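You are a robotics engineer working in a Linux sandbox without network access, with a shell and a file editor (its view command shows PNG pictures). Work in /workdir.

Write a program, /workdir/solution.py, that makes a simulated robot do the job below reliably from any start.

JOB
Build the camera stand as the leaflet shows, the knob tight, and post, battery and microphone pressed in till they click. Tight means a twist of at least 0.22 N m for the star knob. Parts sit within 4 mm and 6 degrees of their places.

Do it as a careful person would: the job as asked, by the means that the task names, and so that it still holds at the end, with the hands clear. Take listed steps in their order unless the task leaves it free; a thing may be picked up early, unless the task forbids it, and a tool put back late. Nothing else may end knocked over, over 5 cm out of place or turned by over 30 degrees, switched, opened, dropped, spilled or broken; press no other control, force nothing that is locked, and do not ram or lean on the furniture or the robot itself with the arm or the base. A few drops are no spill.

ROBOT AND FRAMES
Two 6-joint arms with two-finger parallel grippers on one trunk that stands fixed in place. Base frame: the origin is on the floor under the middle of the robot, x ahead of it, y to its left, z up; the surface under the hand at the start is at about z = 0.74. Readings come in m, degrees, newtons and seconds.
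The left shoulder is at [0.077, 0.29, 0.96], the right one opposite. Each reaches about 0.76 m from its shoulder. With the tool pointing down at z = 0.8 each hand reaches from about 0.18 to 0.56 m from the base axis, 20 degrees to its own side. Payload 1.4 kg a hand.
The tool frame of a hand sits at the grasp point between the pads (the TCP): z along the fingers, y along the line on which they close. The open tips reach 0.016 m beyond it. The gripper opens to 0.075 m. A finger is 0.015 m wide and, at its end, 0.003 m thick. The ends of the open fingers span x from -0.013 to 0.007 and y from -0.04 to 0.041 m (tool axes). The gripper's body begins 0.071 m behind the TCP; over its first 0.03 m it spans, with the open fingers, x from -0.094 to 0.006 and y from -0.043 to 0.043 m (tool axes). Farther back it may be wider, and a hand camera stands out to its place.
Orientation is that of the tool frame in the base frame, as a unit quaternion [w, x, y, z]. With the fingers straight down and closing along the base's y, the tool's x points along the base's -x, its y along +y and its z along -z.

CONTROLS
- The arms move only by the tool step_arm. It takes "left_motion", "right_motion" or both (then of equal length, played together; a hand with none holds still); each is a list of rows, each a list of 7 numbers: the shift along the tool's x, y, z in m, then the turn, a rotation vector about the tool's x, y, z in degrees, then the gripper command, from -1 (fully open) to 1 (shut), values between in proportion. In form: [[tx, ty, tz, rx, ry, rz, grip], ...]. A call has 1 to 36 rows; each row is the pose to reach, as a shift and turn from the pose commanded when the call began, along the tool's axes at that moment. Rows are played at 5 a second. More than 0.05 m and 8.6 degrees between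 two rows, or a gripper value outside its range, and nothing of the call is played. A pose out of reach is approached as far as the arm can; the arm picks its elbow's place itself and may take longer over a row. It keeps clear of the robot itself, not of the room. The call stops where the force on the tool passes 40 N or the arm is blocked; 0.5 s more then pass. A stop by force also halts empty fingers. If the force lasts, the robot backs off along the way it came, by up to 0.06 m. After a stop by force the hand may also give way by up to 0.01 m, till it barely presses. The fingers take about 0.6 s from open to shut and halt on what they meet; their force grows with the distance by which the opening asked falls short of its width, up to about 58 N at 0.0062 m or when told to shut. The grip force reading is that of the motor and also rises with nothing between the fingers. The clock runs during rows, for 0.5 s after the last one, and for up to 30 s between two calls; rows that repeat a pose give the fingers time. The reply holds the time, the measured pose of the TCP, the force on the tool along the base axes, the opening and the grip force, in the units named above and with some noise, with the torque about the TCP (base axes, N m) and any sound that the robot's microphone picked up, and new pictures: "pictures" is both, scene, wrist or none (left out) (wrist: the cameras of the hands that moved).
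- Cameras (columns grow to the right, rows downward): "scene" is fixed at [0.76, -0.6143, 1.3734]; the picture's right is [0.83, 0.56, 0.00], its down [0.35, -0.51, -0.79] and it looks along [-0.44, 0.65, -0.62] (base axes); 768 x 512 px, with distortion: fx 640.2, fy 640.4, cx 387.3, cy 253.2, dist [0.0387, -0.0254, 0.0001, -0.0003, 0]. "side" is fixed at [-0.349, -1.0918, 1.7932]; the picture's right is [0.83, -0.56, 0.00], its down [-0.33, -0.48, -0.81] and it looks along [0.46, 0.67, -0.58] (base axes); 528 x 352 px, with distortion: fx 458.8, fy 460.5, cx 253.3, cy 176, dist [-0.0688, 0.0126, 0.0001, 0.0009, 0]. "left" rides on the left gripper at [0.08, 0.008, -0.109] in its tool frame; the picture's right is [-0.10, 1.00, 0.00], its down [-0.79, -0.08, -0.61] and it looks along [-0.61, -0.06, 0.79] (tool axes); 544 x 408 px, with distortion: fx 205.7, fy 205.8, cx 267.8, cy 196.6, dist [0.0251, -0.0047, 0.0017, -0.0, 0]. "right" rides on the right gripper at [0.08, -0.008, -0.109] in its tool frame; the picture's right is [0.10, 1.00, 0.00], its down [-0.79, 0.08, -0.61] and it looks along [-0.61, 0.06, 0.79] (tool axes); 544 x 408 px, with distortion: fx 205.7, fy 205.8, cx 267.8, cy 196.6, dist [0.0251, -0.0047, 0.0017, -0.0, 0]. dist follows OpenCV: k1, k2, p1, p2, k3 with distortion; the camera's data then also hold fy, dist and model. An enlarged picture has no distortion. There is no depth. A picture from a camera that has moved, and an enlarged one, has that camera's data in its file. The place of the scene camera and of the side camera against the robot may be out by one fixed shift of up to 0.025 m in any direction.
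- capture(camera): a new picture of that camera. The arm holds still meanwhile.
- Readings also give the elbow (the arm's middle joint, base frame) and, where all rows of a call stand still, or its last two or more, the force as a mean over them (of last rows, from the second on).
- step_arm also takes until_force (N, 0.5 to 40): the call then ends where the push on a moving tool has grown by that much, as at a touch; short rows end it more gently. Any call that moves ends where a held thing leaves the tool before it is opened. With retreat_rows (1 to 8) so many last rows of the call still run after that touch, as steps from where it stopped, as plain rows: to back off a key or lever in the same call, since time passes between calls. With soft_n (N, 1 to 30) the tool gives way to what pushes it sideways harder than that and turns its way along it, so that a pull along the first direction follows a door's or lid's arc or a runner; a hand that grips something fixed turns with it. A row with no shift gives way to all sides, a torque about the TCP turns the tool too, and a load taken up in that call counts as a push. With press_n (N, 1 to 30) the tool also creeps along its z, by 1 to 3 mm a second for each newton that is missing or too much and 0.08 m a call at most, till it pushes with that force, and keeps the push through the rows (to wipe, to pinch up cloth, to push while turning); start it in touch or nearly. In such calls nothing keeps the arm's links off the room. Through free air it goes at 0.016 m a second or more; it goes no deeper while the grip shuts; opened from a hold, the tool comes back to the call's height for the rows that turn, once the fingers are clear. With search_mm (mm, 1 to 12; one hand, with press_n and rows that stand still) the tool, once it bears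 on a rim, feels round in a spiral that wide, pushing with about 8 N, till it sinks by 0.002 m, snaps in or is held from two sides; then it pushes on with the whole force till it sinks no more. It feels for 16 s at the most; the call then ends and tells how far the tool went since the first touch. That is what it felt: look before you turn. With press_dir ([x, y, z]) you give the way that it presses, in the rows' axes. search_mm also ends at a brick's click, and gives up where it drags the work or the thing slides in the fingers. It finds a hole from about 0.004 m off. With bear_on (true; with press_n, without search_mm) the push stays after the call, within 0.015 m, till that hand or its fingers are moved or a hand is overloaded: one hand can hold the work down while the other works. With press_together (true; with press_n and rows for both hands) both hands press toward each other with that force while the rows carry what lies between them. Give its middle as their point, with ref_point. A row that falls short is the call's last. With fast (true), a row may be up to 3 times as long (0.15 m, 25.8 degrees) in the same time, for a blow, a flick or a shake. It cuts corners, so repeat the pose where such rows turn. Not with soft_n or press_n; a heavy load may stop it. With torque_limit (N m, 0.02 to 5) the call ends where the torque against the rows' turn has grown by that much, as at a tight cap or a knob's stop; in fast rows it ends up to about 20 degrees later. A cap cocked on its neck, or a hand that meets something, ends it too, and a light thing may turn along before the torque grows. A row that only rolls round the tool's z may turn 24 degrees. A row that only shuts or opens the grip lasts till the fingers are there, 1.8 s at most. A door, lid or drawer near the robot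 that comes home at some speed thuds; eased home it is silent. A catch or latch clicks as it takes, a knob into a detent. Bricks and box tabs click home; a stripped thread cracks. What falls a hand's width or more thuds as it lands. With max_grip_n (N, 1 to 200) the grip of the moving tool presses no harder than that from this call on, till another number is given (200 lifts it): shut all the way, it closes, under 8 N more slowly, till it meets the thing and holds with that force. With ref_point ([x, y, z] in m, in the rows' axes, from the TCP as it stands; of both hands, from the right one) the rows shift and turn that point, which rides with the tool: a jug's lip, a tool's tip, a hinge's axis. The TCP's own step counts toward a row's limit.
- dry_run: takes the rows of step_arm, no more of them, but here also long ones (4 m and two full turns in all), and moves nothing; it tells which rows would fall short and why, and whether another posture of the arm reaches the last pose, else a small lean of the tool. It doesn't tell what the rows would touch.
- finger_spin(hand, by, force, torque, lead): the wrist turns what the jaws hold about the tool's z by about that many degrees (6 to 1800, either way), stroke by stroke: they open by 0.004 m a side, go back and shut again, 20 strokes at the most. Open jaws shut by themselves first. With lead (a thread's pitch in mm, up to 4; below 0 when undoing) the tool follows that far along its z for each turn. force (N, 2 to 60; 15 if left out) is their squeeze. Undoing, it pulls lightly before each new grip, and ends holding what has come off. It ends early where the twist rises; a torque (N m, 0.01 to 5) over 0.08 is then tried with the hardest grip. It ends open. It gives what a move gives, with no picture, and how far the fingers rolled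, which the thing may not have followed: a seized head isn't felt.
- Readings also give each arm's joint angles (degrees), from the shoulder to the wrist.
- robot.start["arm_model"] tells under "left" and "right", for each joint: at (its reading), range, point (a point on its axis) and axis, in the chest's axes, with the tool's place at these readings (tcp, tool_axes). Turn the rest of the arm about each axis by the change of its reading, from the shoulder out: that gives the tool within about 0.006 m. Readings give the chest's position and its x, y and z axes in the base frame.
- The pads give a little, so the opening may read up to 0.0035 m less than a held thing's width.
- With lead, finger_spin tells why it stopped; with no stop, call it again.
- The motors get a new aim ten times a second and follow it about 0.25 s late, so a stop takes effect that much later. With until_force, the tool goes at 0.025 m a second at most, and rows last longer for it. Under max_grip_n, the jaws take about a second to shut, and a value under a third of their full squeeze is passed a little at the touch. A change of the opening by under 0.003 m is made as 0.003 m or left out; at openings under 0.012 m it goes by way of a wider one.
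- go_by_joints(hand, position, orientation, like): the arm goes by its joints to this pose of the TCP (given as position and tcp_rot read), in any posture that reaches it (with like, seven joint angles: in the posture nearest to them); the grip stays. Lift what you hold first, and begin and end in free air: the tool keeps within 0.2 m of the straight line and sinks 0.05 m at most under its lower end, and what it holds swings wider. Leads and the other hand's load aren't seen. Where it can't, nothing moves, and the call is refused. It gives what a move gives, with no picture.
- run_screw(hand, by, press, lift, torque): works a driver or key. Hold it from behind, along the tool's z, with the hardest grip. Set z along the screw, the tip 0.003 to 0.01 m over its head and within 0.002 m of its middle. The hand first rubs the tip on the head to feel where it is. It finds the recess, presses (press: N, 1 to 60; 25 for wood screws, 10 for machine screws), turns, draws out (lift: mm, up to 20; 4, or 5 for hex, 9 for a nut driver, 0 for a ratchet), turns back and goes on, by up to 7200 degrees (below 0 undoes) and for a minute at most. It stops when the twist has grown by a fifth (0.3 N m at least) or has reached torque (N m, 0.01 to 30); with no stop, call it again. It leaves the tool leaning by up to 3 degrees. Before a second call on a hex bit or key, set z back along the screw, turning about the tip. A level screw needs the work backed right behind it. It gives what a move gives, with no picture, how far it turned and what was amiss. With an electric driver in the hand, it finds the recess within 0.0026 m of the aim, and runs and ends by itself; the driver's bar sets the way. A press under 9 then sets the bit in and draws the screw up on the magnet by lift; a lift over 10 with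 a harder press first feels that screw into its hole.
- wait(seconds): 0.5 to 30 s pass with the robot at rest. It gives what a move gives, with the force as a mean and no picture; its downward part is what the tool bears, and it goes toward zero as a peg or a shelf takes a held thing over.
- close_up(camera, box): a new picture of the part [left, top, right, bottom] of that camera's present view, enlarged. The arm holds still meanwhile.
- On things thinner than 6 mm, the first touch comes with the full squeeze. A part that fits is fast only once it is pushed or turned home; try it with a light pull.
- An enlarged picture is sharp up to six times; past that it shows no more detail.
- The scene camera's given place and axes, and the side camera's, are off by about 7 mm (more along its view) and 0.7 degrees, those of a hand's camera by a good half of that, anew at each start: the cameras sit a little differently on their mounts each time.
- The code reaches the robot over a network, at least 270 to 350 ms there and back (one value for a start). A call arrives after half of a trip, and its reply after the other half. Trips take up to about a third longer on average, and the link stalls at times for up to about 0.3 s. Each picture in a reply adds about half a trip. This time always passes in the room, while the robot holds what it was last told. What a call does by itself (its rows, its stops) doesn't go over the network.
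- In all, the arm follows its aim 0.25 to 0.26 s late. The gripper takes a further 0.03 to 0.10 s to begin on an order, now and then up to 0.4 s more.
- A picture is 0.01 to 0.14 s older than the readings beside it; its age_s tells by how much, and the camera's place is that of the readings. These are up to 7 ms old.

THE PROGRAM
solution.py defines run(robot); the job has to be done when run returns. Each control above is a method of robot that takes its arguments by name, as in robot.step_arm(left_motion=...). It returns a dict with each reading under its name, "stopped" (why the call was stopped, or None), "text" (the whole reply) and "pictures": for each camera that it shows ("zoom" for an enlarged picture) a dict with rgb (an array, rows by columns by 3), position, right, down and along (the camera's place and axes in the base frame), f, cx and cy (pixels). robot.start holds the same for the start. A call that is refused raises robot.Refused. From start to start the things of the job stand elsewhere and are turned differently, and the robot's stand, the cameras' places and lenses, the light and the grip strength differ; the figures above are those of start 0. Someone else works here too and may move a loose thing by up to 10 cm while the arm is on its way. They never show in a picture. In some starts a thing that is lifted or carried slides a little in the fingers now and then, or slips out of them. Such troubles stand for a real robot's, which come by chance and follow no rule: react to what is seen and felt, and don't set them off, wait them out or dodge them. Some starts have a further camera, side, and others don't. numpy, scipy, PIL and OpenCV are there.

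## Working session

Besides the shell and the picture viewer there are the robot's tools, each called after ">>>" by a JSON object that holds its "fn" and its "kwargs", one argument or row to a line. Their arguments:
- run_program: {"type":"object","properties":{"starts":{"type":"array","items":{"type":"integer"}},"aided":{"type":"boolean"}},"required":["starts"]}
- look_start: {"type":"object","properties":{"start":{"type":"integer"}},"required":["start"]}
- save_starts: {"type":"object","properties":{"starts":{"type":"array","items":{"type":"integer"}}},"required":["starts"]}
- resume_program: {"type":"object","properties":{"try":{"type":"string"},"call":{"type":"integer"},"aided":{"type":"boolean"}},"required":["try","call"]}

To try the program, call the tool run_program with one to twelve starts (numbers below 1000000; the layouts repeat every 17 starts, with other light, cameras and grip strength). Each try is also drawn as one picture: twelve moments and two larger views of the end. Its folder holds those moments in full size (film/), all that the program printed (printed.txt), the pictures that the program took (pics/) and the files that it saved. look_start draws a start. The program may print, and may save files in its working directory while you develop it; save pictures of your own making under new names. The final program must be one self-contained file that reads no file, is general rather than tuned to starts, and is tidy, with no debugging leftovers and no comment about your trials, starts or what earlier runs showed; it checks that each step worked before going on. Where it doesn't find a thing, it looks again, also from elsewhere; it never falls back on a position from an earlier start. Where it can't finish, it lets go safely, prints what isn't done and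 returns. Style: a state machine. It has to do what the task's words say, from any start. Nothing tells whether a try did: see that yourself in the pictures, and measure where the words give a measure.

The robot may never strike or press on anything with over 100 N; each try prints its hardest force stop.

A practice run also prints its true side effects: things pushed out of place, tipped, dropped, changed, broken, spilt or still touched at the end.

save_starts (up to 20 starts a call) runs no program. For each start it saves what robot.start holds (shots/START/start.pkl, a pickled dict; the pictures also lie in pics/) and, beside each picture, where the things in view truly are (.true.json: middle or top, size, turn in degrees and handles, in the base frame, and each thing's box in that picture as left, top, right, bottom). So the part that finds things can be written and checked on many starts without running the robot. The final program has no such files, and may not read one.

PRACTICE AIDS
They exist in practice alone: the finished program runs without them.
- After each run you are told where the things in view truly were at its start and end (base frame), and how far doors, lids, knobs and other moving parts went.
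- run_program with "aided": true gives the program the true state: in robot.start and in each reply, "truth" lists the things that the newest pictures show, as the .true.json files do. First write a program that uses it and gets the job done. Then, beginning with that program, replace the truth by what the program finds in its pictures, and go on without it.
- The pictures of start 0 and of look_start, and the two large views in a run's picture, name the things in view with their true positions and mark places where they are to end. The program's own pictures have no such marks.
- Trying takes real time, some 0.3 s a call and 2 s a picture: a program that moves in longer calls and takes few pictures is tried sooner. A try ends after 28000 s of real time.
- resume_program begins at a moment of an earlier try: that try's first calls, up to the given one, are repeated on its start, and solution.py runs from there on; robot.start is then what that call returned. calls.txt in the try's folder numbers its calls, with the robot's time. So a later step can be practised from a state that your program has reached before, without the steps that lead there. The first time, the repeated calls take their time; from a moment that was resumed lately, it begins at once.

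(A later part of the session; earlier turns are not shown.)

```bash
cd /workdir; ls; ls dev dev/src 2>/dev/null; wc -l dev/src/*
```

```text
__pycache__
dev
pics
runs
shots
solution.py
start0
tile.py
view
dev:
__pycache__
b1.py
b2.py
base.py
build.py
c1.py
cal.pkl
dims.py
ed.py
f1.py
f2.py
f3.py
f4.py
f5.py
fr.pkl
harness.py
ins.py
k1.py
k2.py
k3.py
k4.py
k5.py
k6.py
kin.py
lg.sh
m1.py
mics.txt
o1.txt
o2.txt
ov
p1.py
p2.py
par.sh
pk.py
probs.pkl
r1.py
r2.py
s1.py
show.py
src
src_bak1
src_bak2
t1.py
t2.py
t3.py
t4.py
t5.py
t6.py
t7.py
v1.py
x1.py
x2.py
x3.py
x4.py

dev/src:
_dev.py
a_math.py
b_shape.py
c_parts.py
d_view.py
e_belief.py
f_sight.py
g_plan.py
h_hands.py
i_arms.py
j_job.py
    66 dev/src/_dev.py
   176 dev/src/a_math.py
   142 dev/src/b_shape.py
   240 dev/src/c_parts.py
   349 dev/src/d_view.py
   151 dev/src/e_belief.py
   270 dev/src/f_sight.py
   528 dev/src/g_plan.py
   191 dev/src/h_hands.py
   140 dev/src/i_arms.py
   417 dev/src/j_job.py
  2670 total
```

```bash
cd /workdir/dev; cat src/a_math.py src/b_shape.py src/_dev.py build.py
```

```text
from itertools import product

import cv2
import numpy as np
from scipy.spatial import ConvexHull
from scipy.spatial.transform import Rotation

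MM = 1e-3
DEG = np.pi / 180
X, Y, Z = np.eye(3)
TABLE = 0.74


# ---------------------------------------------------------------- geometry

def rot(v):
    return cv2.Rodrigues(np.asarray(v, float).reshape(3))[0]


def rotvec(R):
    return Rotation.from_matrix(R[:3, :3]).as_rotvec()


def rx(a):
    c, s = np.cos(a), np.sin(a)
    return np.array([[1, 0, 0], [0, c, -s], [0, s, c]])


def ry(a):
    c, s = np.cos(a), np.sin(a)
    return np.array([[c, 0, s], [0, 1, 0], [-s, 0, c]])


def rz(a):
    c, s = np.cos(a), np.sin(a)
    return np.array([[c, -s, 0], [s, c, 0], [0, 0, 1]])


def pose(R=None, p=(0, 0, 0)):
    T = np.eye(4)
    if R is not None:
        T[:3, :3] = R
    T[:3, 3] = p
    return T


def shift(x=0.0, y=0.0, z=0.0):
    return pose(None, (x, y, z))


def inv(T):
    return pose(T[:3, :3].T, -T[:3, :3].T @ T[:3, 3])


def apply(T, points):
    return np.asarray(points, float) @ T[:3, :3].T + T[:3, 3]


def twist(d):
    """The pose for a six-vector: a shift and a rotation vector."""
    return pose(rot(d[3:]), d[:3])


def untwist(T):
    return np.r_[T[:3, 3], rotvec(T)]


def adjoint(T):
    """Carries a small twist from the frame T into the frame that T is given in."""
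    R, (x, y, z) = T[:3, :3], T[:3, 3]
    A = np.zeros((6, 6))
    A[:3, :3] = A[3:, 3:] = R
    A[:3, 3:] = np.array([[0, -z, y], [z, 0, -x], [-y, x, 0]]) @ R
    return A


def unit(v):
    v = np.asarray(v, float)
    return v / np.maximum(np.linalg.norm(v, axis=-1, keepdims=True), 1e-12)


def norm(v):
    return float(np.linalg.norm(v))


def wrap(a, period=2 * np.pi):
    return (a + period / 2) % period - period / 2


def angle_of(T):
    return np.arccos(np.clip((np.trace(T[:3, :3]) - 1) / 2, -1, 1))


def blend(A, B, share):
    """The pose that lies this share of the way from A to B."""
    return A @ twist(share * untwist(inv(A) @ B))


def yaw_of(T):
    return np.arctan2(T[1, 0] - T[0, 1], T[0, 0] + T[1, 1])


def lean_of(T):
    return np.arccos(np.clip(T[2, 2], -1, 1))


def spread(*sigmas):
    """A covariance from six standard deviations, in mm and degrees."""
    return np.diag(np.square(np.array(sigmas, float) * [MM, MM, MM, DEG, DEG, DEG]))


# -------------------------------------------------------------- kinematics

SIDE = {"left": -1, "right": 1}
JOINT_LOW = np.radians([-148, -88, 2, -88, 2, -118])
JOINT_HIGH = np.radians([173, 118, 175, 88, 178, 118])
UPPER_ARM, FOREARM, FOREARM_BEND = 0.264, np.hypot(0.06, 0.245), np.arctan2(0.06, 0.245)


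def shoulder(side):
    return np.array([0.06, -0.3 * SIDE[side], 0.96])


def chain(side, q):
    """The tool's pose at these joint angles, with a point on each joint's axis and the axes."""
    s = SIDE[side]
    p1, R = shoulder(side), rz(s * q[0])
    across = R[:, 1]
    p2, R = p1 + R @ [0.02, 0, 0], R @ ry(q[1])
    p3, R = p2 + R @ [0, 0, UPPER_ARM], R @ ry(q[2])
    p4, R = p3 + R @ [-0.06, 0, 0.245], R @ ry(q[3])
    wrist, a5, R = p4 + R @ [0, 0, 0.074], s * R[:, 0], R @ rx(s * q[4])
    a6, R = R[:, 1], R @ ry(q[5])
    tool = pose(R @ np.array([[1, 0, 0], [0, 0, s], [0, -s, 0]]), wrist + R @ [0.044, 0.1663 * s, 0])
    return tool, np.array([p1, p2, p3, p4, wrist, wrist]), np.array([s * Z, across, across, across, a5, a6])


def tool_pose(side, q):
    return chain(side, q)[0]


def jacobian(side, q):
    T, points, axes = chain(side, q)
    return np.vstack([np.cross(axes, T[:3, 3] - points).T, axes.T])


def joints_for(side, T):
    """The elbow-up joint angles for a tool pose, or a stack of them; NaN beyond the arm's length."""
    s = SIDE[side]
    x, z = T[..., :3, 0], T[..., :3, 2]
    wrist = T[..., :3, 3] - 0.044 * x - 0.1663 * z - shoulder(side)
    heading = np.arctan2(wrist[..., 1], wrist[..., 0])
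    cos, sin = np.cos(heading), np.sin(heading)
    pitch = wrap(np.arctan2(cos * z[..., 0] + sin * z[..., 1], z[..., 2]) - 2.6) + 2.6
    q5 = np.arccos(np.clip(s * (cos * z[..., 1] - sin * z[..., 0]), -1, 1))
    out = np.hypot(wrist[..., 0], wrist[..., 1]) - 0.02 - 0.074 * np.sin(pitch)
    up = wrist[..., 2] - 0.074 * np.cos(pitch)
    c = (out * out + up * up - UPPER_ARM ** 2 - FOREARM ** 2) / (2 * UPPER_ARM * FOREARM)
    elbow = np.arccos(np.where(np.abs(c) <= 1, c, np.nan))
    q2 = np.arctan2(out, up) - np.arctan2(FOREARM * np.sin(elbow), UPPER_ARM + FOREARM * c)
    q3 = elbow + FOREARM_BEND
    ahead, across = cos * x[..., 0] + sin * x[..., 1], cos * x[..., 1] - sin * x[..., 0]
    level, upward = ahead * np.cos(pitch) - x[..., 2] * np.sin(pitch), ahead * np.sin(pitch) + x[..., 2] * np.cos(pitch)
    q6 = np.arctan2(s * np.sin(q5) * across - np.cos(q5) * upward, level)
    return np.stack([s * heading, q2, q3, pitch - q2 - q3, q5, q6], -1)


def joint_room(q):
    """How far a posture is from the nearest joint limit or from a stretched elbow; below 0 if out of reach."""
    room = np.minimum(np.minimum(q - JOINT_LOW, JOINT_HIGH - q).min(-1), (q[..., 2] - FOREARM_BEND - 12 * DEG) / 2)
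    return np.nan_to_num(room, nan=-1.0)


def downward(position, heading=0.0, tilt=0.0):
    """A tool pose whose fingers point down and lean by tilt toward heading; the camera is behind."""
    return pose(rz(heading) @ ry(-tilt) @ np.diag([-1.0, 1, -1]), position)


# ------------------------------------------------------------------ shapes

class Shape:
    """A rigid thing, built in mm: points along its edges, and convex solids that hide what is behind them."""

    def __init__(self, step=2.0):
        self.step, self.rows, self.solids, self.hulls, self.volumes = step, [], [], [], []

    def edge(self, a, b, n1, n2, bevel=0.0, count=None):
        """A straight edge between faces with the normals n1 and n2."""
        a, b = np.array(a, float), np.array(b, float)
        count = count or max(1, int(round(norm(b - a) / self.step)))
        for t in (np.arange(count) + 0.5) / count:
            self.rows.append(np.r_[a + t * (b - a), unit(b - a), unit(n1), unit(n2), bevel, 0, 0])

    def solid(self, points):
        points = np.array(points, float)
        hull = ConvexHull(points)
        self.solids.append(np.unique(np.round(hull.equations, 5), axis=0) * [1, 1, 1, MM])
        self.volumes.append(hull.volume)
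        self.hulls.append(points * MM)

    def block(self, xs, ys, zs):
        self.solid([(x, y, z) for x in xs for y in ys for z in zs])

    def outline(self, corners, z0, z1, bevel, ends=(0, 1), uprights=True):
        """The edges of a prism; corners run anticlockwise round matter, clockwise round a hole."""
        corners = np.array([(x, y, 0.0) for x, y in corners])
        along = unit(np.roll(corners, -1, 0) - corners)
        out = np.cross(along, Z)
        for k, a in enumerate(corners):
            b = corners[(k + 1) % len(corners)]
            gap = along[k] * min(1.0, norm(b - a) / 8)
            for end in ends:
                z = (z0, z1)[end] * Z
                self.edge(a + gap + z, b - gap + z, out[k], (-Z, Z)[end], bevel)
            if uprights and z1 - z0 > 3:
                convex = np.cross(along[k - 1], along[k])[2] > 0
                self.edge(a + (z0 + 1) * Z, a + (z1 - 1) * Z, out[k - 1], out[k], bevel * convex)

    def box(self, x, y, width, depth, z0, z1, bevel=1.0, ends=(0, 1)):
        self.outline(rectangle(x, y, width, depth), z0, z1, bevel, ends)
        self.block((x - width / 2, x + width / 2), (y - depth / 2, y + depth / 2), (z0, z1))

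    def frame(self, x, y, outer, inner, z0, z1, bevel=1.0, ends=(0, 1)):
        """A box with a rectangular hole from top to bottom."""
        self.outline(rectangle(x, y, *outer), z0, z1, bevel, ends)
        self.outline(rectangle(x, y, *inner)[::-1], z0, z1, bevel / 2, ends)
        for s in (-0.5, 0.5):
            self.block((x + s * inner[0], x + s * outer[0]), (y - outer[1] / 2, y + outer[1] / 2), (z0, z1))
            self.block((x - outer[0] / 2, x + outer[0] / 2), (y + s * inner[1], y + s * outer[1]), (z0, z1))

    def circle(self, x, y, radius, z, n1, n2):
        """A round edge; the faces' normals are given as (outward, upward)."""
        count = 4 * max(3, int(round(radius * 1.5 / self.step)))
        for a in np.arange(count) * 2 * np.pi / count:
            out, along = rz(a)[:, 0], rz(a)[:, 1]
            p = np.array([x, y, z]) + radius * out
            self.edge(p - along, p + along, n1[0] * out + n1[1] * Z, n2[0] * out + n2[1] * Z, count=1)

    def turned(self, x, y, profile, rims):
        """A convex turned body, from (radius, height) pairs going up; rims lists those with a sharp edge."""
        normals = [(0, -1)]
        for (r0, z0), (r1, z1) in zip(profile, profile[1:]):
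            normals.append((z1 - z0, r0 - r1))
            count = max(1, int(round((z1 - z0) / self.step)))
            for t in (np.arange(count) + 0.5) / count:
                for limb in (-1, 1):
                    self.rows.append(np.r_[x, y, z0 + t * (z1 - z0), Z, X, X, r0 + t * (r1 - r0), limb,
                                           (r1 - r0) / (z1 - z0)])
        normals.append((0, 1))
        for k in rims:
            self.circle(x, y, *profile[k], normals[k], normals[k + 1])
        self.solid([(x + r * np.cos(a), y + r * np.sin(a), z) for a in np.arange(10) * np.pi / 5 for r, z in profile])

    def rod(self, x, y, radius, z0, z1, rims=(0, 1)):
        self.turned(x, y, [(radius, z0), (radius, z1)], rims)

    def done(self):
        rows = np.array(self.rows).reshape(-1, 15)
        self.point, self.along, self.n1, self.n2 = rows[:, :3] * MM, rows[:, 3:6], rows[:, 6:9], rows[:, 9:12]
        self.bevel, self.limb, self.flare = rows[:, 12] * MM, rows[:, 13], rows[:, 14]
        self.ridge = unit(self.n1 + self.n2)
        inset = self.bevel / np.maximum((self.ridge * self.n1).sum(1), 0.3)
        self.core = self.point - self.ridge * (inset * (self.limb == 0))[:, None]
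        self.corners = np.vstack(self.hulls)
        self.middle = (self.corners.min(0) + self.corners.max(0)) / 2
        self.radius = np.linalg.norm(self.corners - self.middle, axis=1).max()
        self.centre = np.average([h.mean(0) for h in self.hulls], axis=0, weights=self.volumes)
        self.inner = np.vstack([h.mean(0) + np.array([[0.5], [0.7]])[np.arange(len(h)) % 2] * (h - h.mean(0))
                                for h in self.hulls])
        self.planes = np.vstack(self.solids)
        self.starts = np.cumsum([0] + [len(s) for s in self.solids[:-1]])
        return self

    def hides(self, eye, points, margin=-0.15 * MM):
        """Which of the points (in the shape's frame) it hides from the eye."""
        hidden = np.zeros(len(points), bool)
        ray = eye - points
        t = np.clip(((self.middle - points) * ray).sum(1) / (ray * ray).sum(1), 0, 1)
        near = np.linalg.norm(points + t[:, None] * ray - self.middle, axis=1) < self.radius + 2 * abs(margin)
        if near.any():
            outside = self.planes[:, :3] @ points[near].T + self.planes[:, 3:] - margin
            rate = self.planes[:, :3] @ ray[near].T
            crossing = -outside / np.where(np.abs(rate) < 1e-12, 1e-12, rate)
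            enter = np.maximum.reduceat(np.where(rate <= -1e-12, crossing, 0), self.starts)
            leave = np.minimum.reduceat(np.where(rate > -1e-12, crossing, 1), self.starts)
            hidden[near] = (np.maximum(enter, 0) < np.minimum(leave, 1)).any(0)
        return hidden

    def distance(self, points):
        """A lower bound of each point's distance from the shape; below zero inside."""
        outside = self.planes[:, :3] @ points.T + self.planes[:, 3:]
        return np.maximum.reduceat(outside, self.starts).min(0)

    def contour(self, eye):
        """The edge points as seen from the eye, their directions, which are outlines, and which are in sight.

        Along an outline the shape is always on the same hand.
        """
        view = unit(eye - self.core)
        front1, front2 = (view * self.n1).sum(1) > 0, (view * self.n2).sum(1) > 0
        side = unit(np.cross(self.along, view))
        slant = (view * self.along).sum(1)
        is_limb = self.limb != 0
        is_outline = (front1 != front2) | is_limb
        out = np.where(is_outline[:, None], side * np.sign((side * self.ridge).sum(1))[:, None], self.ridge)
        toward = self.flare * slant / np.sqrt(np.maximum(1 - slant ** 2, 1e-6))
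        round_out = (side * (self.limb * np.sqrt(np.maximum(1 - toward ** 2, 0)))[:, None]
                     + np.cross(side, self.along) * toward[:, None])
        out[is_limb] = round_out[is_limb]
        points = self.core + self.bevel[:, None] * out
        seen = (front1 | front2 | is_limb) & (np.abs(slant) < 0.97) & (np.abs(toward) < 0.9)
        seen[seen] = ~self.hides(eye, np.where(is_limb[:, None], points, self.point)[seen])
        along = self.along + self.flare[:, None] * out
        return points, along * np.where((side * out).sum(1) < 0, -1, 1)[:, None], is_outline, seen


def rectangle(x, y, width, depth):
    return [(x + a * width / 2, y + b * depth / 2) for a, b in ((1, -1), (1, 1), (-1, 1), (-1, -1))]
import os
TRACE={'file':None,'n':0,'pics':False,'t':0}
def trace(*a):
    import numpy as np
    np.set_printoptions(precision=2,suppress=True,linewidth=200)
    if TRACE['file']: print('%.0f'%TRACE['t'],*a,file=TRACE['file'],flush=True)
def trace_fit(sight,view,name,match,fit,expected,good,slack):
    if not TRACE['file']: return
    if not hasattr(view,'id'): TRACE['n']+=1;view.id=TRACE['n'];view.im=np.ascontiguousarray((255*(view.rgb/255.)**0.7).astype(np.uint8));view.k=0
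    if fit is None: trace('  fit',view.id,view.camera,name,'none');return
    c=PARTS[name].shape.middle;E=sight.belief.where(view.frame)[:3,:3]
    d=E@(apply(fit.pose,c)-apply(expected,c));r=E@rotvec(fit.pose@inv(expected))
    trace('  fit',view.id,view.camera,name,'OK ' if good else 'BAD','s%.2f n%d seen%.2f sur%.1f tint%.2f c%.2f'%(fit.score,fit.count,fit.share_seen,fit.surprise,match.tint_share(fit.pose),match.shows_accent(fit.pose,*PARTS[name].accent) if PARTS[name].accent else 0),(d*1e3).round(1),(r/DEG).round(1),'' if slack is None else 'slack' if not isinstance(slack,str) else slack)
    if TRACE['pics']:
        for p in match.samples(fit.pose,400)[1]: cv2.circle(view.im,tuple(np.round(p*16).astype(int)),12,(0,255,0) if good else (255,0,0),-1,cv2.LINE_AA,4)
        view.k+=1;cv2.putText(view.im,f'{view.id} {view.camera} {name} {fit.score:.2f}',(4,14*view.k),0,.45,(255,255,0),1,cv2.LINE_AA)
        os.makedirs('ov',exist_ok=True);cv2.imwrite(f'ov/{view.id:03d}.jpg',view.im[:,:,::-1])
MOVES=[]
def trace_move(hands,side,before,n,reply):
    q=hands.belief.joints[side];aim=hands.aims[side]
    MOVES.append((TRACE['t'],side,before,q,aim,n,hands.masses[side],hands.leans[side].copy(),TRACE.get('state'),None,reply['stopped']))
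    extra=[l for l in reply['text'].split('\n') if not l.startswith(('left_','right_','chest','time_s','stops so far','hardest')) and 'joints allow' not in l and l.strip()]
    if TRACE.get('moves') or extra: trace('    mv',side[0],n,(hands.belief.where(side)[:3,3]*1e3).round(1),'lead',np.degrees(aim-q),'F',hands.forces[side].round(1),'w%.1f'%(hands.openings[side]*1e3),*extra)
TRUE={'plate':('stand plate',(0,0,20)),'post':('square post',(0,0,90)),'block':('post block',(0,0,17)),'spacer':('square spacer',(0,0,14)),'lamp':('ring lamp',(70,0,10)),'arm':('camera arm',(64,0,10)),'camera':('video camera',(0,0,40)),'battery':('camera battery',(0,0,10.3)),'knob':('star knob',(0,0,13)),'microphone':('microphone',(0,0,49))}
def trace_truth(belief):
    trace('belief',*[f'{n} {(apply(belief.where(n),np.array(TRUE[n][1])*MM)*1e3).round().tolist()} {yaw_of(belief.where(n))/DEG:.0f}' if n in belief else n+' MISSING' for n in PARTS])
import pickle
class Counter:
    def __init__(s,robot): s.r=robot;s.n=0;s.start=robot.start;s.Refused=robot.Refused
    def __getattr__(s,k):
        f=getattr(s.r,k)
        def g(**kw):
            s.n+=1;return f(**kw)
        return g
class Pk(pickle.Pickler):
    def persistent_id(s,o):
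        if isinstance(o,type) and o.__module__==Counter.__module__: return o.__name__
        if isinstance(o,Counter): return 'ROBOT'
class Un(pickle.Unpickler):
    def persistent_load(s,k): return TRACE['robot'] if k=='ROBOT' else globals()[k]
def trace_state(b,state):
    TRACE['state']=state.__name__;trace('==',state.__name__,b.name,'call',b.robot.n)
    if state.__name__ in ('choose','align','tighten','press','turn','recover','search','carry','finish'):
        g,l=b.planner.grasps,b.sight.lenses;b.planner.grasps={}
        import copy
        b.sight.lenses={}
        for k,v in l.items():
            v=b.sight.lenses[k]=copy.copy(v);v.rgb=v.images=v.colours=None
        os.makedirs('st',exist_ok=True)
        with open(f'st/{b.robot.n}.pkl','wb') as f: Pk(f).dump((b,state.__name__,TRACE['n'],b.robot.n))
        b.planner.grasps,b.sight.lenses=g,l
def dev_run(robot,pics=True,moves=False,resume=None,state=None):
    import time,traceback,resource
    TRACE.update(file=open('log.txt','w'),pics=pics,moves=moves,robot=Counter(robot));t=time.time()
    try:
        if resume:
            b,name,TRACE['n'],TRACE['robot'].n=Un(open(resume,'rb')).load();b.run(getattr(b,state or name))
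        else: real_run(TRACE['robot'])
    except Exception: trace(traceback.format_exc());print('EXCEPTION',traceback.format_exc()[-300:])
    trace('cpu %.0f real %.0f rss %.0f'%(time.process_time(),time.time()-t,resource.getrusage(0).ru_maxrss/1e3));pickle.dump(MOVES,open('moves.pkl','wb'))
def why_ends(rm,op,load=None):
    if not TRACE['file']: return
    TRACE['why']=1;o=[f'k={rm.last_route[1]}']
    for T,a,t in rm.last_route[0]:
        rm.gaps(rm.joints(T),op,load);k=sorted(rm.why,key=rm.why.get)[:2];o.append(f'{(T[:3,3]*1e3).round()} '+' '.join(f'{x} {rm.why[x]*1e3:.0f}' for x in k))
    TRACE['why']=0;return ' '.join(o)
"""build.py dev [pics moves resume state] [+exp.py] | final : writes /workdir/solution.py"""
import glob,sys,re
extra=[a[1:] for a in sys.argv if a.startswith('+')];sys.argv=[a for a in sys.argv if not a.startswith('+')]
files=sorted(glob.glob('/workdir/dev/src/[a-z]*.py'))+extra;text=''.join(open(f).read() for f in files)
if sys.argv[1]=='dev':
    args=sys.argv[2:4]
    if len(sys.argv)>4: args+=[repr('/workdir/runs/%s/st/%s.pkl'%tuple(sys.argv[4].split(':')))]+[repr(a) for a in sys.argv[5:]]
    text=open('/workdir/dev/src/_dev.py').read()+text.replace('def run(robot):','def real_run(robot):')+'\ndef run(robot): dev_run(robot,%s)\n'%(','.join(args) or 'True')
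    text="import os\nfor k in ('OMP_NUM_THREADS','OPENBLAS_NUM_THREADS'): os.environ[k]='1'\n"+text
else:
    text=''.join(l for l in text.splitlines(True) if not l.rstrip().endswith('#dev'))
compile(text,'solution.py','exec');open('/workdir/solution.py','w').write(text);print(len(text.splitlines()),'lines')
```

```bash
cd /workdir/dev; cat src/c_parts.py
```

```text
# --------------------------------------------------- the parts, measured in mm

def plate_shape():
    s = Shape(3)
    s.box(0, 0, 200, 140, 0, 12, 3.0)
    grid = rectangle(23, -12, 85.3, 85.3)
    for k in range(4):
        s.edge((*grid[k], 12.2), (*grid[k - 1], 12.2), Z, Z)
    s.step = 1.5
    s.frame(-75, 0, (38, 38), (24.8, 24.8), 12, 40, 0.5)
    s.rod(78, 50, 11, 12, 31.5)
    s.circle(78, 50, 3.2, 31.5, (-1, 0), (0, 1))
    return s.done()


def block_shape():
    s = Shape(3)
    s.frame(0, 32.5, (52, 65), (28, 28), 0, 34, ends=(1,))
    s.box(0, -32.5, 52, 65, 0, 28, ends=(1,))
    s.outline(rectangle(0, 0, 52, 130), 0, 1, 1.0, ends=(0,))
    s.outline(rectangle(0, -32.5, 8.8, 8.8)[::-1], 27, 28, 0.3, ends=(1,))
    return s.done()


def post_shape():
    s = Shape()
    s.box(0, 0, 24, 24, 0, 100)
    s.box(0, 0, 16, 16, 100, 166)
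    s.step = 1
    s.turned(0, 0, [(3.8, 166), (3.8, 177.5), (2, 180)], (0, 2))
    return s.done()


def spacer_shape():
    s = Shape(1.5)
    s.frame(0, 0, (28, 28), (16.7, 16.7), 0, 28)
    return s.done()


def hub_and_bar(end):
    s = Shape(1.5)
    s.frame(0, 0, (30, 30), (16.7, 16.7), 0, 20)
    s.step = 2
    for y in (-1, 1):
        for z, normal in ((0, -Z), (11.6, Z)):
            s.edge((16, 8 * y, z), (end - 1, 8 * y, z), y * Y, normal, 1.0)
    s.block((15, end), (-8, 8), (0, 11.6))
    return s


def lamp_shape():
    s = hub_and_bar(65)
    for radius, out in ((45, 1), (27, -1)):
        s.circle(110, 0, radius - 0.4 * out, 11, (out, 0), (0, 1))
        s.circle(110, 0, radius - 0.4 * out, 0.4, (out, 0), (0, -1))
    for k in range(12):
        s.solid([(110 + r * np.cos(a), r * np.sin(a), z)
                 for a in (k * np.pi / 6, (k + 1) * np.pi / 6) for r in (28.2, 44.6) for z in (0, 11)])
    return s.done()


def arm_shape():
    s = hub_and_bar(77)
    s.frame(110.5, 0, (66, 56), (58.2, 48.1), 0, 18)
    s.outline(rectangle(110.5, 0, 48, 39.5)[::-1], 2, 3, 0.3, ends=(1,))
    for g in (-0.5, 0.5):
        s.block((110.5 + 48 * g, 110.5 + 58.2 * g), (-24, 24), (0, 3))
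        s.block((81.5, 139.5), (39.5 * g, 48 * g), (0, 3))
    return s.done()


def knob_shape():
    s = Shape(1.5)
    s.rod(0, 0, 11.5, 0, 14.5, rims=(0,))
    star = [(20, 17.9, 16, 17.9)[k % 4] * rz(k * np.pi / 12)[:2, 0] for k in range(24)]
    s.outline(star, 14.5, 26, 0, uprights=False)
    for k in range(6):
        R = rz(k * np.pi / 3)
        s.edge(R @ [20, 0, 15.5], R @ [20, 0, 25], R @ rz(0.7) @ X, R @ rz(-0.7) @ X)
        lobe = [(0, 0)] + [star[(4 * k + j) % 24] for j in (-2, 0, 2)]
        s.solid([(x, y, z) for x, y in lobe for z in (14.5, 26)])
    return s.done()


def camera_shape():
    s = Shape()
    s.rod(0, 0, 17.7, 0, 22, rims=(0,))
    s.box(0, 0, 56, 46, 22, 73, 1.5)
    s.frame(0, 0, (50, 40), (43, 33), 73, 80, 0.6)
    return s.done()


def battery_shape():
    s = Shape(1.5)
    s.box(0, 0, 42, 32, 0, 20, 1.3)
    return s.done()


def microphone_shape():
    s = Shape(1.5)
    s.turned(0, 0, [(1.2, 0), (3, 1.5), (3, 18)], (0,))
    s.turned(0, 0, [(7.9, 18), (7.9, 62.5), (6, 66)], (0,))
    s.turned(0, 0, [(7.5, 66), (12.7, 71.5), (12.7, 84), (11, 93), (5, 98)], (0, 4))
    return s.done()


class Part:
    """A thing of the kit. Lengths are given in mm and kept in m.

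    tint: red over green and blue over green, then the least and most brightness, as logarithms against the table.
    ups: which of its directions point up when it rests on the table; the first is how it is laid out.
    turns, flips: its shape looks the same after 1/turns of a turn about z, and (flips) upside down.
    grips: (place, line of closing, width, drawback); a drawback of 3 or more serves only to fetch the part.
    host, seat: what it is mounted on, and where. It meets its close fit `tight` above the seat, and is free
    of the host `clear` above it. play: how it may sit in its seat (sideways, in height, leaning, turned).
    mark: (middle, half width, half height) of a face with print or a display.
    accent: some points of another colour, and its tint.
    """

    def __init__(self, shape, tint, mass=0.0, ups=(Z,), turns=1, flips=False, grips=(), host=None, seat=(0, 0, 0),
                 tight=0.0, clear=0.0, play=(0.3, 0.4, 1.5, 1.0), clicks=False, mark=None, accent=None):
        self.shape, self.tint, self.mass, self.host, self.clicks = shape, tint, mass, host, clicks
        self.stands_out = np.hypot(*tint[:2]) > 0.2 or tint[3] < -0.3
        self.seat, self.tight, self.clear = shift(*np.array(seat) * MM), tight * MM, clear * MM
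        self.play = spread(play[0], play[0], play[1], play[2], play[2], play[3])
        self.mark = None if mark is None else np.array(mark, float) * MM
        self.accent = accent and (np.array(accent[0]) * MM, accent[1])
        self.turns = [pose(rz(2 * np.pi * k / turns)) for k in range(turns)]
        self.flip = shift(*shape.middle) @ pose(rx(np.pi)) @ shift(*-shape.middle)
        self.likenesses = self.turns + [self.flip @ S for S in self.turns] * flips
        self.goals = [S for S in self.likenesses if mark is None or norm(apply(S, self.mark[0]) - self.mark[0]) < MM]
        self.grips = [(np.array(at) * MM, np.array(line, float), width * MM, cost) for at, line, width, cost in grips]
        self.rests = [self.resting(up) for up in ups]
        self.skin = self.surface_points()

    def resting(self, up):
        """Its pose on a table at height 0 with this direction up, and its centre of mass over the origin."""
        R = Rotation.align_vectors([Z, X], [unit(up), np.cross(Y + 0.01 * Z, up)], [1, 1e-6])[0].as_matrix()
        T = pose(R, -R @ self.shape.centre)
        return shift(z=-apply(T, self.shape.corners)[:, 2].min()) @ T

    def surface_points(self):
        """Points on its edges and through its body, some 7 mm apart."""
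        low, high = self.shape.corners.min(0), self.shape.corners.max(0)
        grid = np.stack(np.meshgrid(*[np.arange(a + 3 * MM, b, 9 * MM) for a, b in zip(low, high)]), -1).reshape(-1, 3)
        points = np.vstack([self.shape.corners, self.shape.point, grid[self.shape.distance(grid) < 0]])
        return points[np.unique(np.floor(points / (7 * MM)), axis=0, return_index=True)[1]]


BAR_GRIPS = [((0, 0, 11), Y, 30, 0), ((0, 0, 15), Y, 30, 0.2), ((29, 0, 6), Y, 16, 0.4), ((50, 0, 6), Y, 16, 1.0), ((0, 0, 17), X, 30, 1.0)]
RING_GRIPS = [(110 * X + 36 * rz(a)[:, 0] + 6 * Z, rz(a)[:, 0], 18, 3) for a in np.arange(-6, 7) * np.pi / 8]
TRAY_GRIPS = [((110, 0, 10), Y, 56, 3), ((110, 0, 15), X, 66, 4)]
PARTS = {
    "plate": Part(plate_shape(), (-0.04, 0.06, -3.0, -0.45)),
    "block": Part(block_shape(), (0.19, -0.27, -1.4, 0.3)),
    "post": Part(post_shape(), (-0.02, 0.03, -1.2, 0.4), 0.12, (X, Z), turns=4, host="plate", seat=(-75, 0, 12),
                 tight=28, clear=28, play=(0.15, 0.3, 0.2, 0.7), clicks=True,
                 grips=[((0, 0, 125), Y, 16, 0), ((0, 0, 150), Y, 16, 0.3), ((0, 0, 80), Y, 24, 0.2)]),
    "lamp": Part(lamp_shape(), (-0.01, 0.02, -0.4, 1.0), 0.06, (Z, (-0.06, 0, -1)), host="post", seat=(0, 0, 100), tight=66, clear=80,
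                 grips=BAR_GRIPS + RING_GRIPS),
    "spacer": Part(spacer_shape(), (0.17, -0.85, -1.8, 0.3), 0.02, (Z, X), turns=4, flips=True, host="post",
                   seat=(0, 0, 120), tight=46, clear=60, grips=[((0, 0, 14), Y, 28, 0), ((0, 0, 19), Y, 28, 0.15)]),
    "arm": Part(arm_shape(), (-0.25, 0.35, -2.5, -0.3), 0.05,
                (Z, (-0.02, 0, -1), (0.14, 1, 0), (0.14, -1, 0)), host="post", seat=(0, 0, 148), tight=18, clear=32,
                grips=BAR_GRIPS + TRAY_GRIPS),
    "knob": Part(knob_shape(), (0.82, -0.04, -2.0, 0.0), 0.02, (Z, -Z, (0, 1, 0.43)), turns=6, host="post", seat=(0, 0, 168),
                 tight=12, clear=12, play=(0.3, 8, 0.7, 90), grips=[((0, 0, 20), Y, 38.5, 0)]),
    "camera": Part(camera_shape(), (-0.03, 0.07, -2.2, 0.1), 0.12, (Z, X, Y, -Z), turns=2, host="arm", seat=(110.5, 0, -19),
                   tight=15, clear=37, play=(0.7, 0.6, 0.7, 1.3), grips=[((0, 0, 55), Y, 46, 0), ((0, 0, 55), X, 56, 0.1)],
                   mark=((0, -23, 47.5), (23, 0, 0), (0, 0, 21))),
    "battery": Part(battery_shape(), (-0.38, -0.16, -1.9, 0.0), 0.05, (Z, X, Y), turns=2, flips=True, host="camera",
                    seat=(0, 0, 73), tight=7, clear=7, clicks=True,
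                    grips=[((0, 0, z), *across, (z - 13) / 15) for z in (13, 15.5, 18) for across in ((Y, 32), (X, 42))],
                    mark=((0, 0, 20), (17, 0, 0), (0, 12, 0))),
    "microphone": Part(microphone_shape(), (-0.02, 0.04, -3.0, -0.45), 0.03, ((1, 0, 0.075),), turns=24, host="plate",
                       seat=(78, 50, 13.5), tight=18, clear=18, play=(0.3, 1, 1, 90), clicks=True,
                       accent=([(0, 0, 4), (0, 0, 8), (0, 0, 12), (0, 0, 15)], (0.16, -0.48, -1.3, 0.6)),
                       grips=[((0, 0, 40), Y, 16, 0), ((0, 0, 53), Y, 16, 0.1), ((0, 0, 78), Y, 25, 0.6)]),
}
TABLE_TINT = (0.0, 0.0, -0.75, 1.5)
STEPS = ["post", "lamp", "spacer", "arm", "knob", "camera", "battery", "microphone"]
POST_IN_BLOCK = shift(0, 32.5 * MM, 8 * MM)


# ------------------------------------------------------- the robot's own shape

FULL_OPENING = 0.075
FINGER = [(15, -5, 7, 2.5, 2.7), (0, -17.3, 7, 3, 5.5), (-12, -25, 7, 3, 7.6), (-48, -51, 7.2, 4, 22.5),
          (-69, -94, 7.2, 6, 27)]    # z, back and front x, thickness at the back and at the front


def add_finger(s, sign, gap):
    def at(x, y, z):
        return x, sign * (y + gap), z
    s.edge(at(7, 0.3, 13.6), at(7, 1.9, 13.6), X, Z - 0.9 * X, count=8)
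    s.edge(at(6.7, 3, 14), at(6.8, 7.6, -12.1), X, sign * Y - X, count=25)
    s.edge(at(6.8, 7.6, -12.1), at(7.2, 23.3, -50.5), X, sign * Y - X, count=30)
    back = [at(-6.7, 0, 12), at(-17.3, 0, 0), at(-30, 0, -20), at(-44, 0, -40)]
    for a, b in zip(back, back[1:]):
        s.edge(a, b, -sign * Y, -X, count=12)
    for pair in zip(FINGER, FINGER[1:]):
        s.solid([at(x, y, z) for z, x0, x1, y0, y1 in pair for x, y in ((x1, 0), (x1, y1), (x0, 0), (x0, y0))])
    return s


def hand_shape():
    s = Shape()
    s.block((-94, 10), (-48, 48), (-101, -66))
    s.rod(-44, 0, 34, -215, -101)
    s.block((-96, -70), (-20, 20), (-128, -101))
    return s.done()


def rod_shape(radius, length):
    s = Shape()
    s.rod(0, 0, radius, -radius / 2, length + radius / 2)
    return s.done()


def finger_balls():
    """Balls (x, y, z, radius) that fill a shut finger on the +y side."""
    levels, balls = np.array(FINGER[::-1]), []
    for z in (14.5, 10, 5, 0, -6, -13, -21, -30, -40, -51, -62):
        x0, x1, y0, y1 = (np.interp(z, levels[:, 0], levels[:, k]) for k in range(1, 5))
        for t in np.linspace(0, 1, int((x1 - x0) / (5 + y1 / 3)) + 2):
            radius = (y0 + t * (y1 - y0)) / 2
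            balls.append((x0 + radius + t * (x1 - x0 - 2 * radius), radius, z, radius))
    return np.array(balls) * MM


OPEN_FINGERS = add_finger(add_finger(Shape(), -1, 37.5), 1, 37.5).done()
FINGERS = {sign: add_finger(Shape(), sign, 0).done() for sign in (-1, 1)}
HAND, LINK, WRIST, STALK = hand_shape(), rod_shape(38, 260), rod_shape(48, 74), rod_shape(16, 105)
FINGER_BALLS = finger_balls()
HAND_BALLS = np.array([(x, y, -85, 16) for x in (-80, -55, -30, -8) for y in (-32, 0, 32)]
                      + [(x, y, -76, 6) for x in (-89, -45, 1) for y in (-40, -20, 0, 20, 40)]
                      + [(-44, 0, z, 32) for z in (-112, -140, -168, -195)] + [(-82, 0, -112, 20)]
                      + [(x, 0, -113, 10) for x in (5, 25, 45, 62)] + [(87, y, -117, 20) for y in (-7, 7)]) * MM
```

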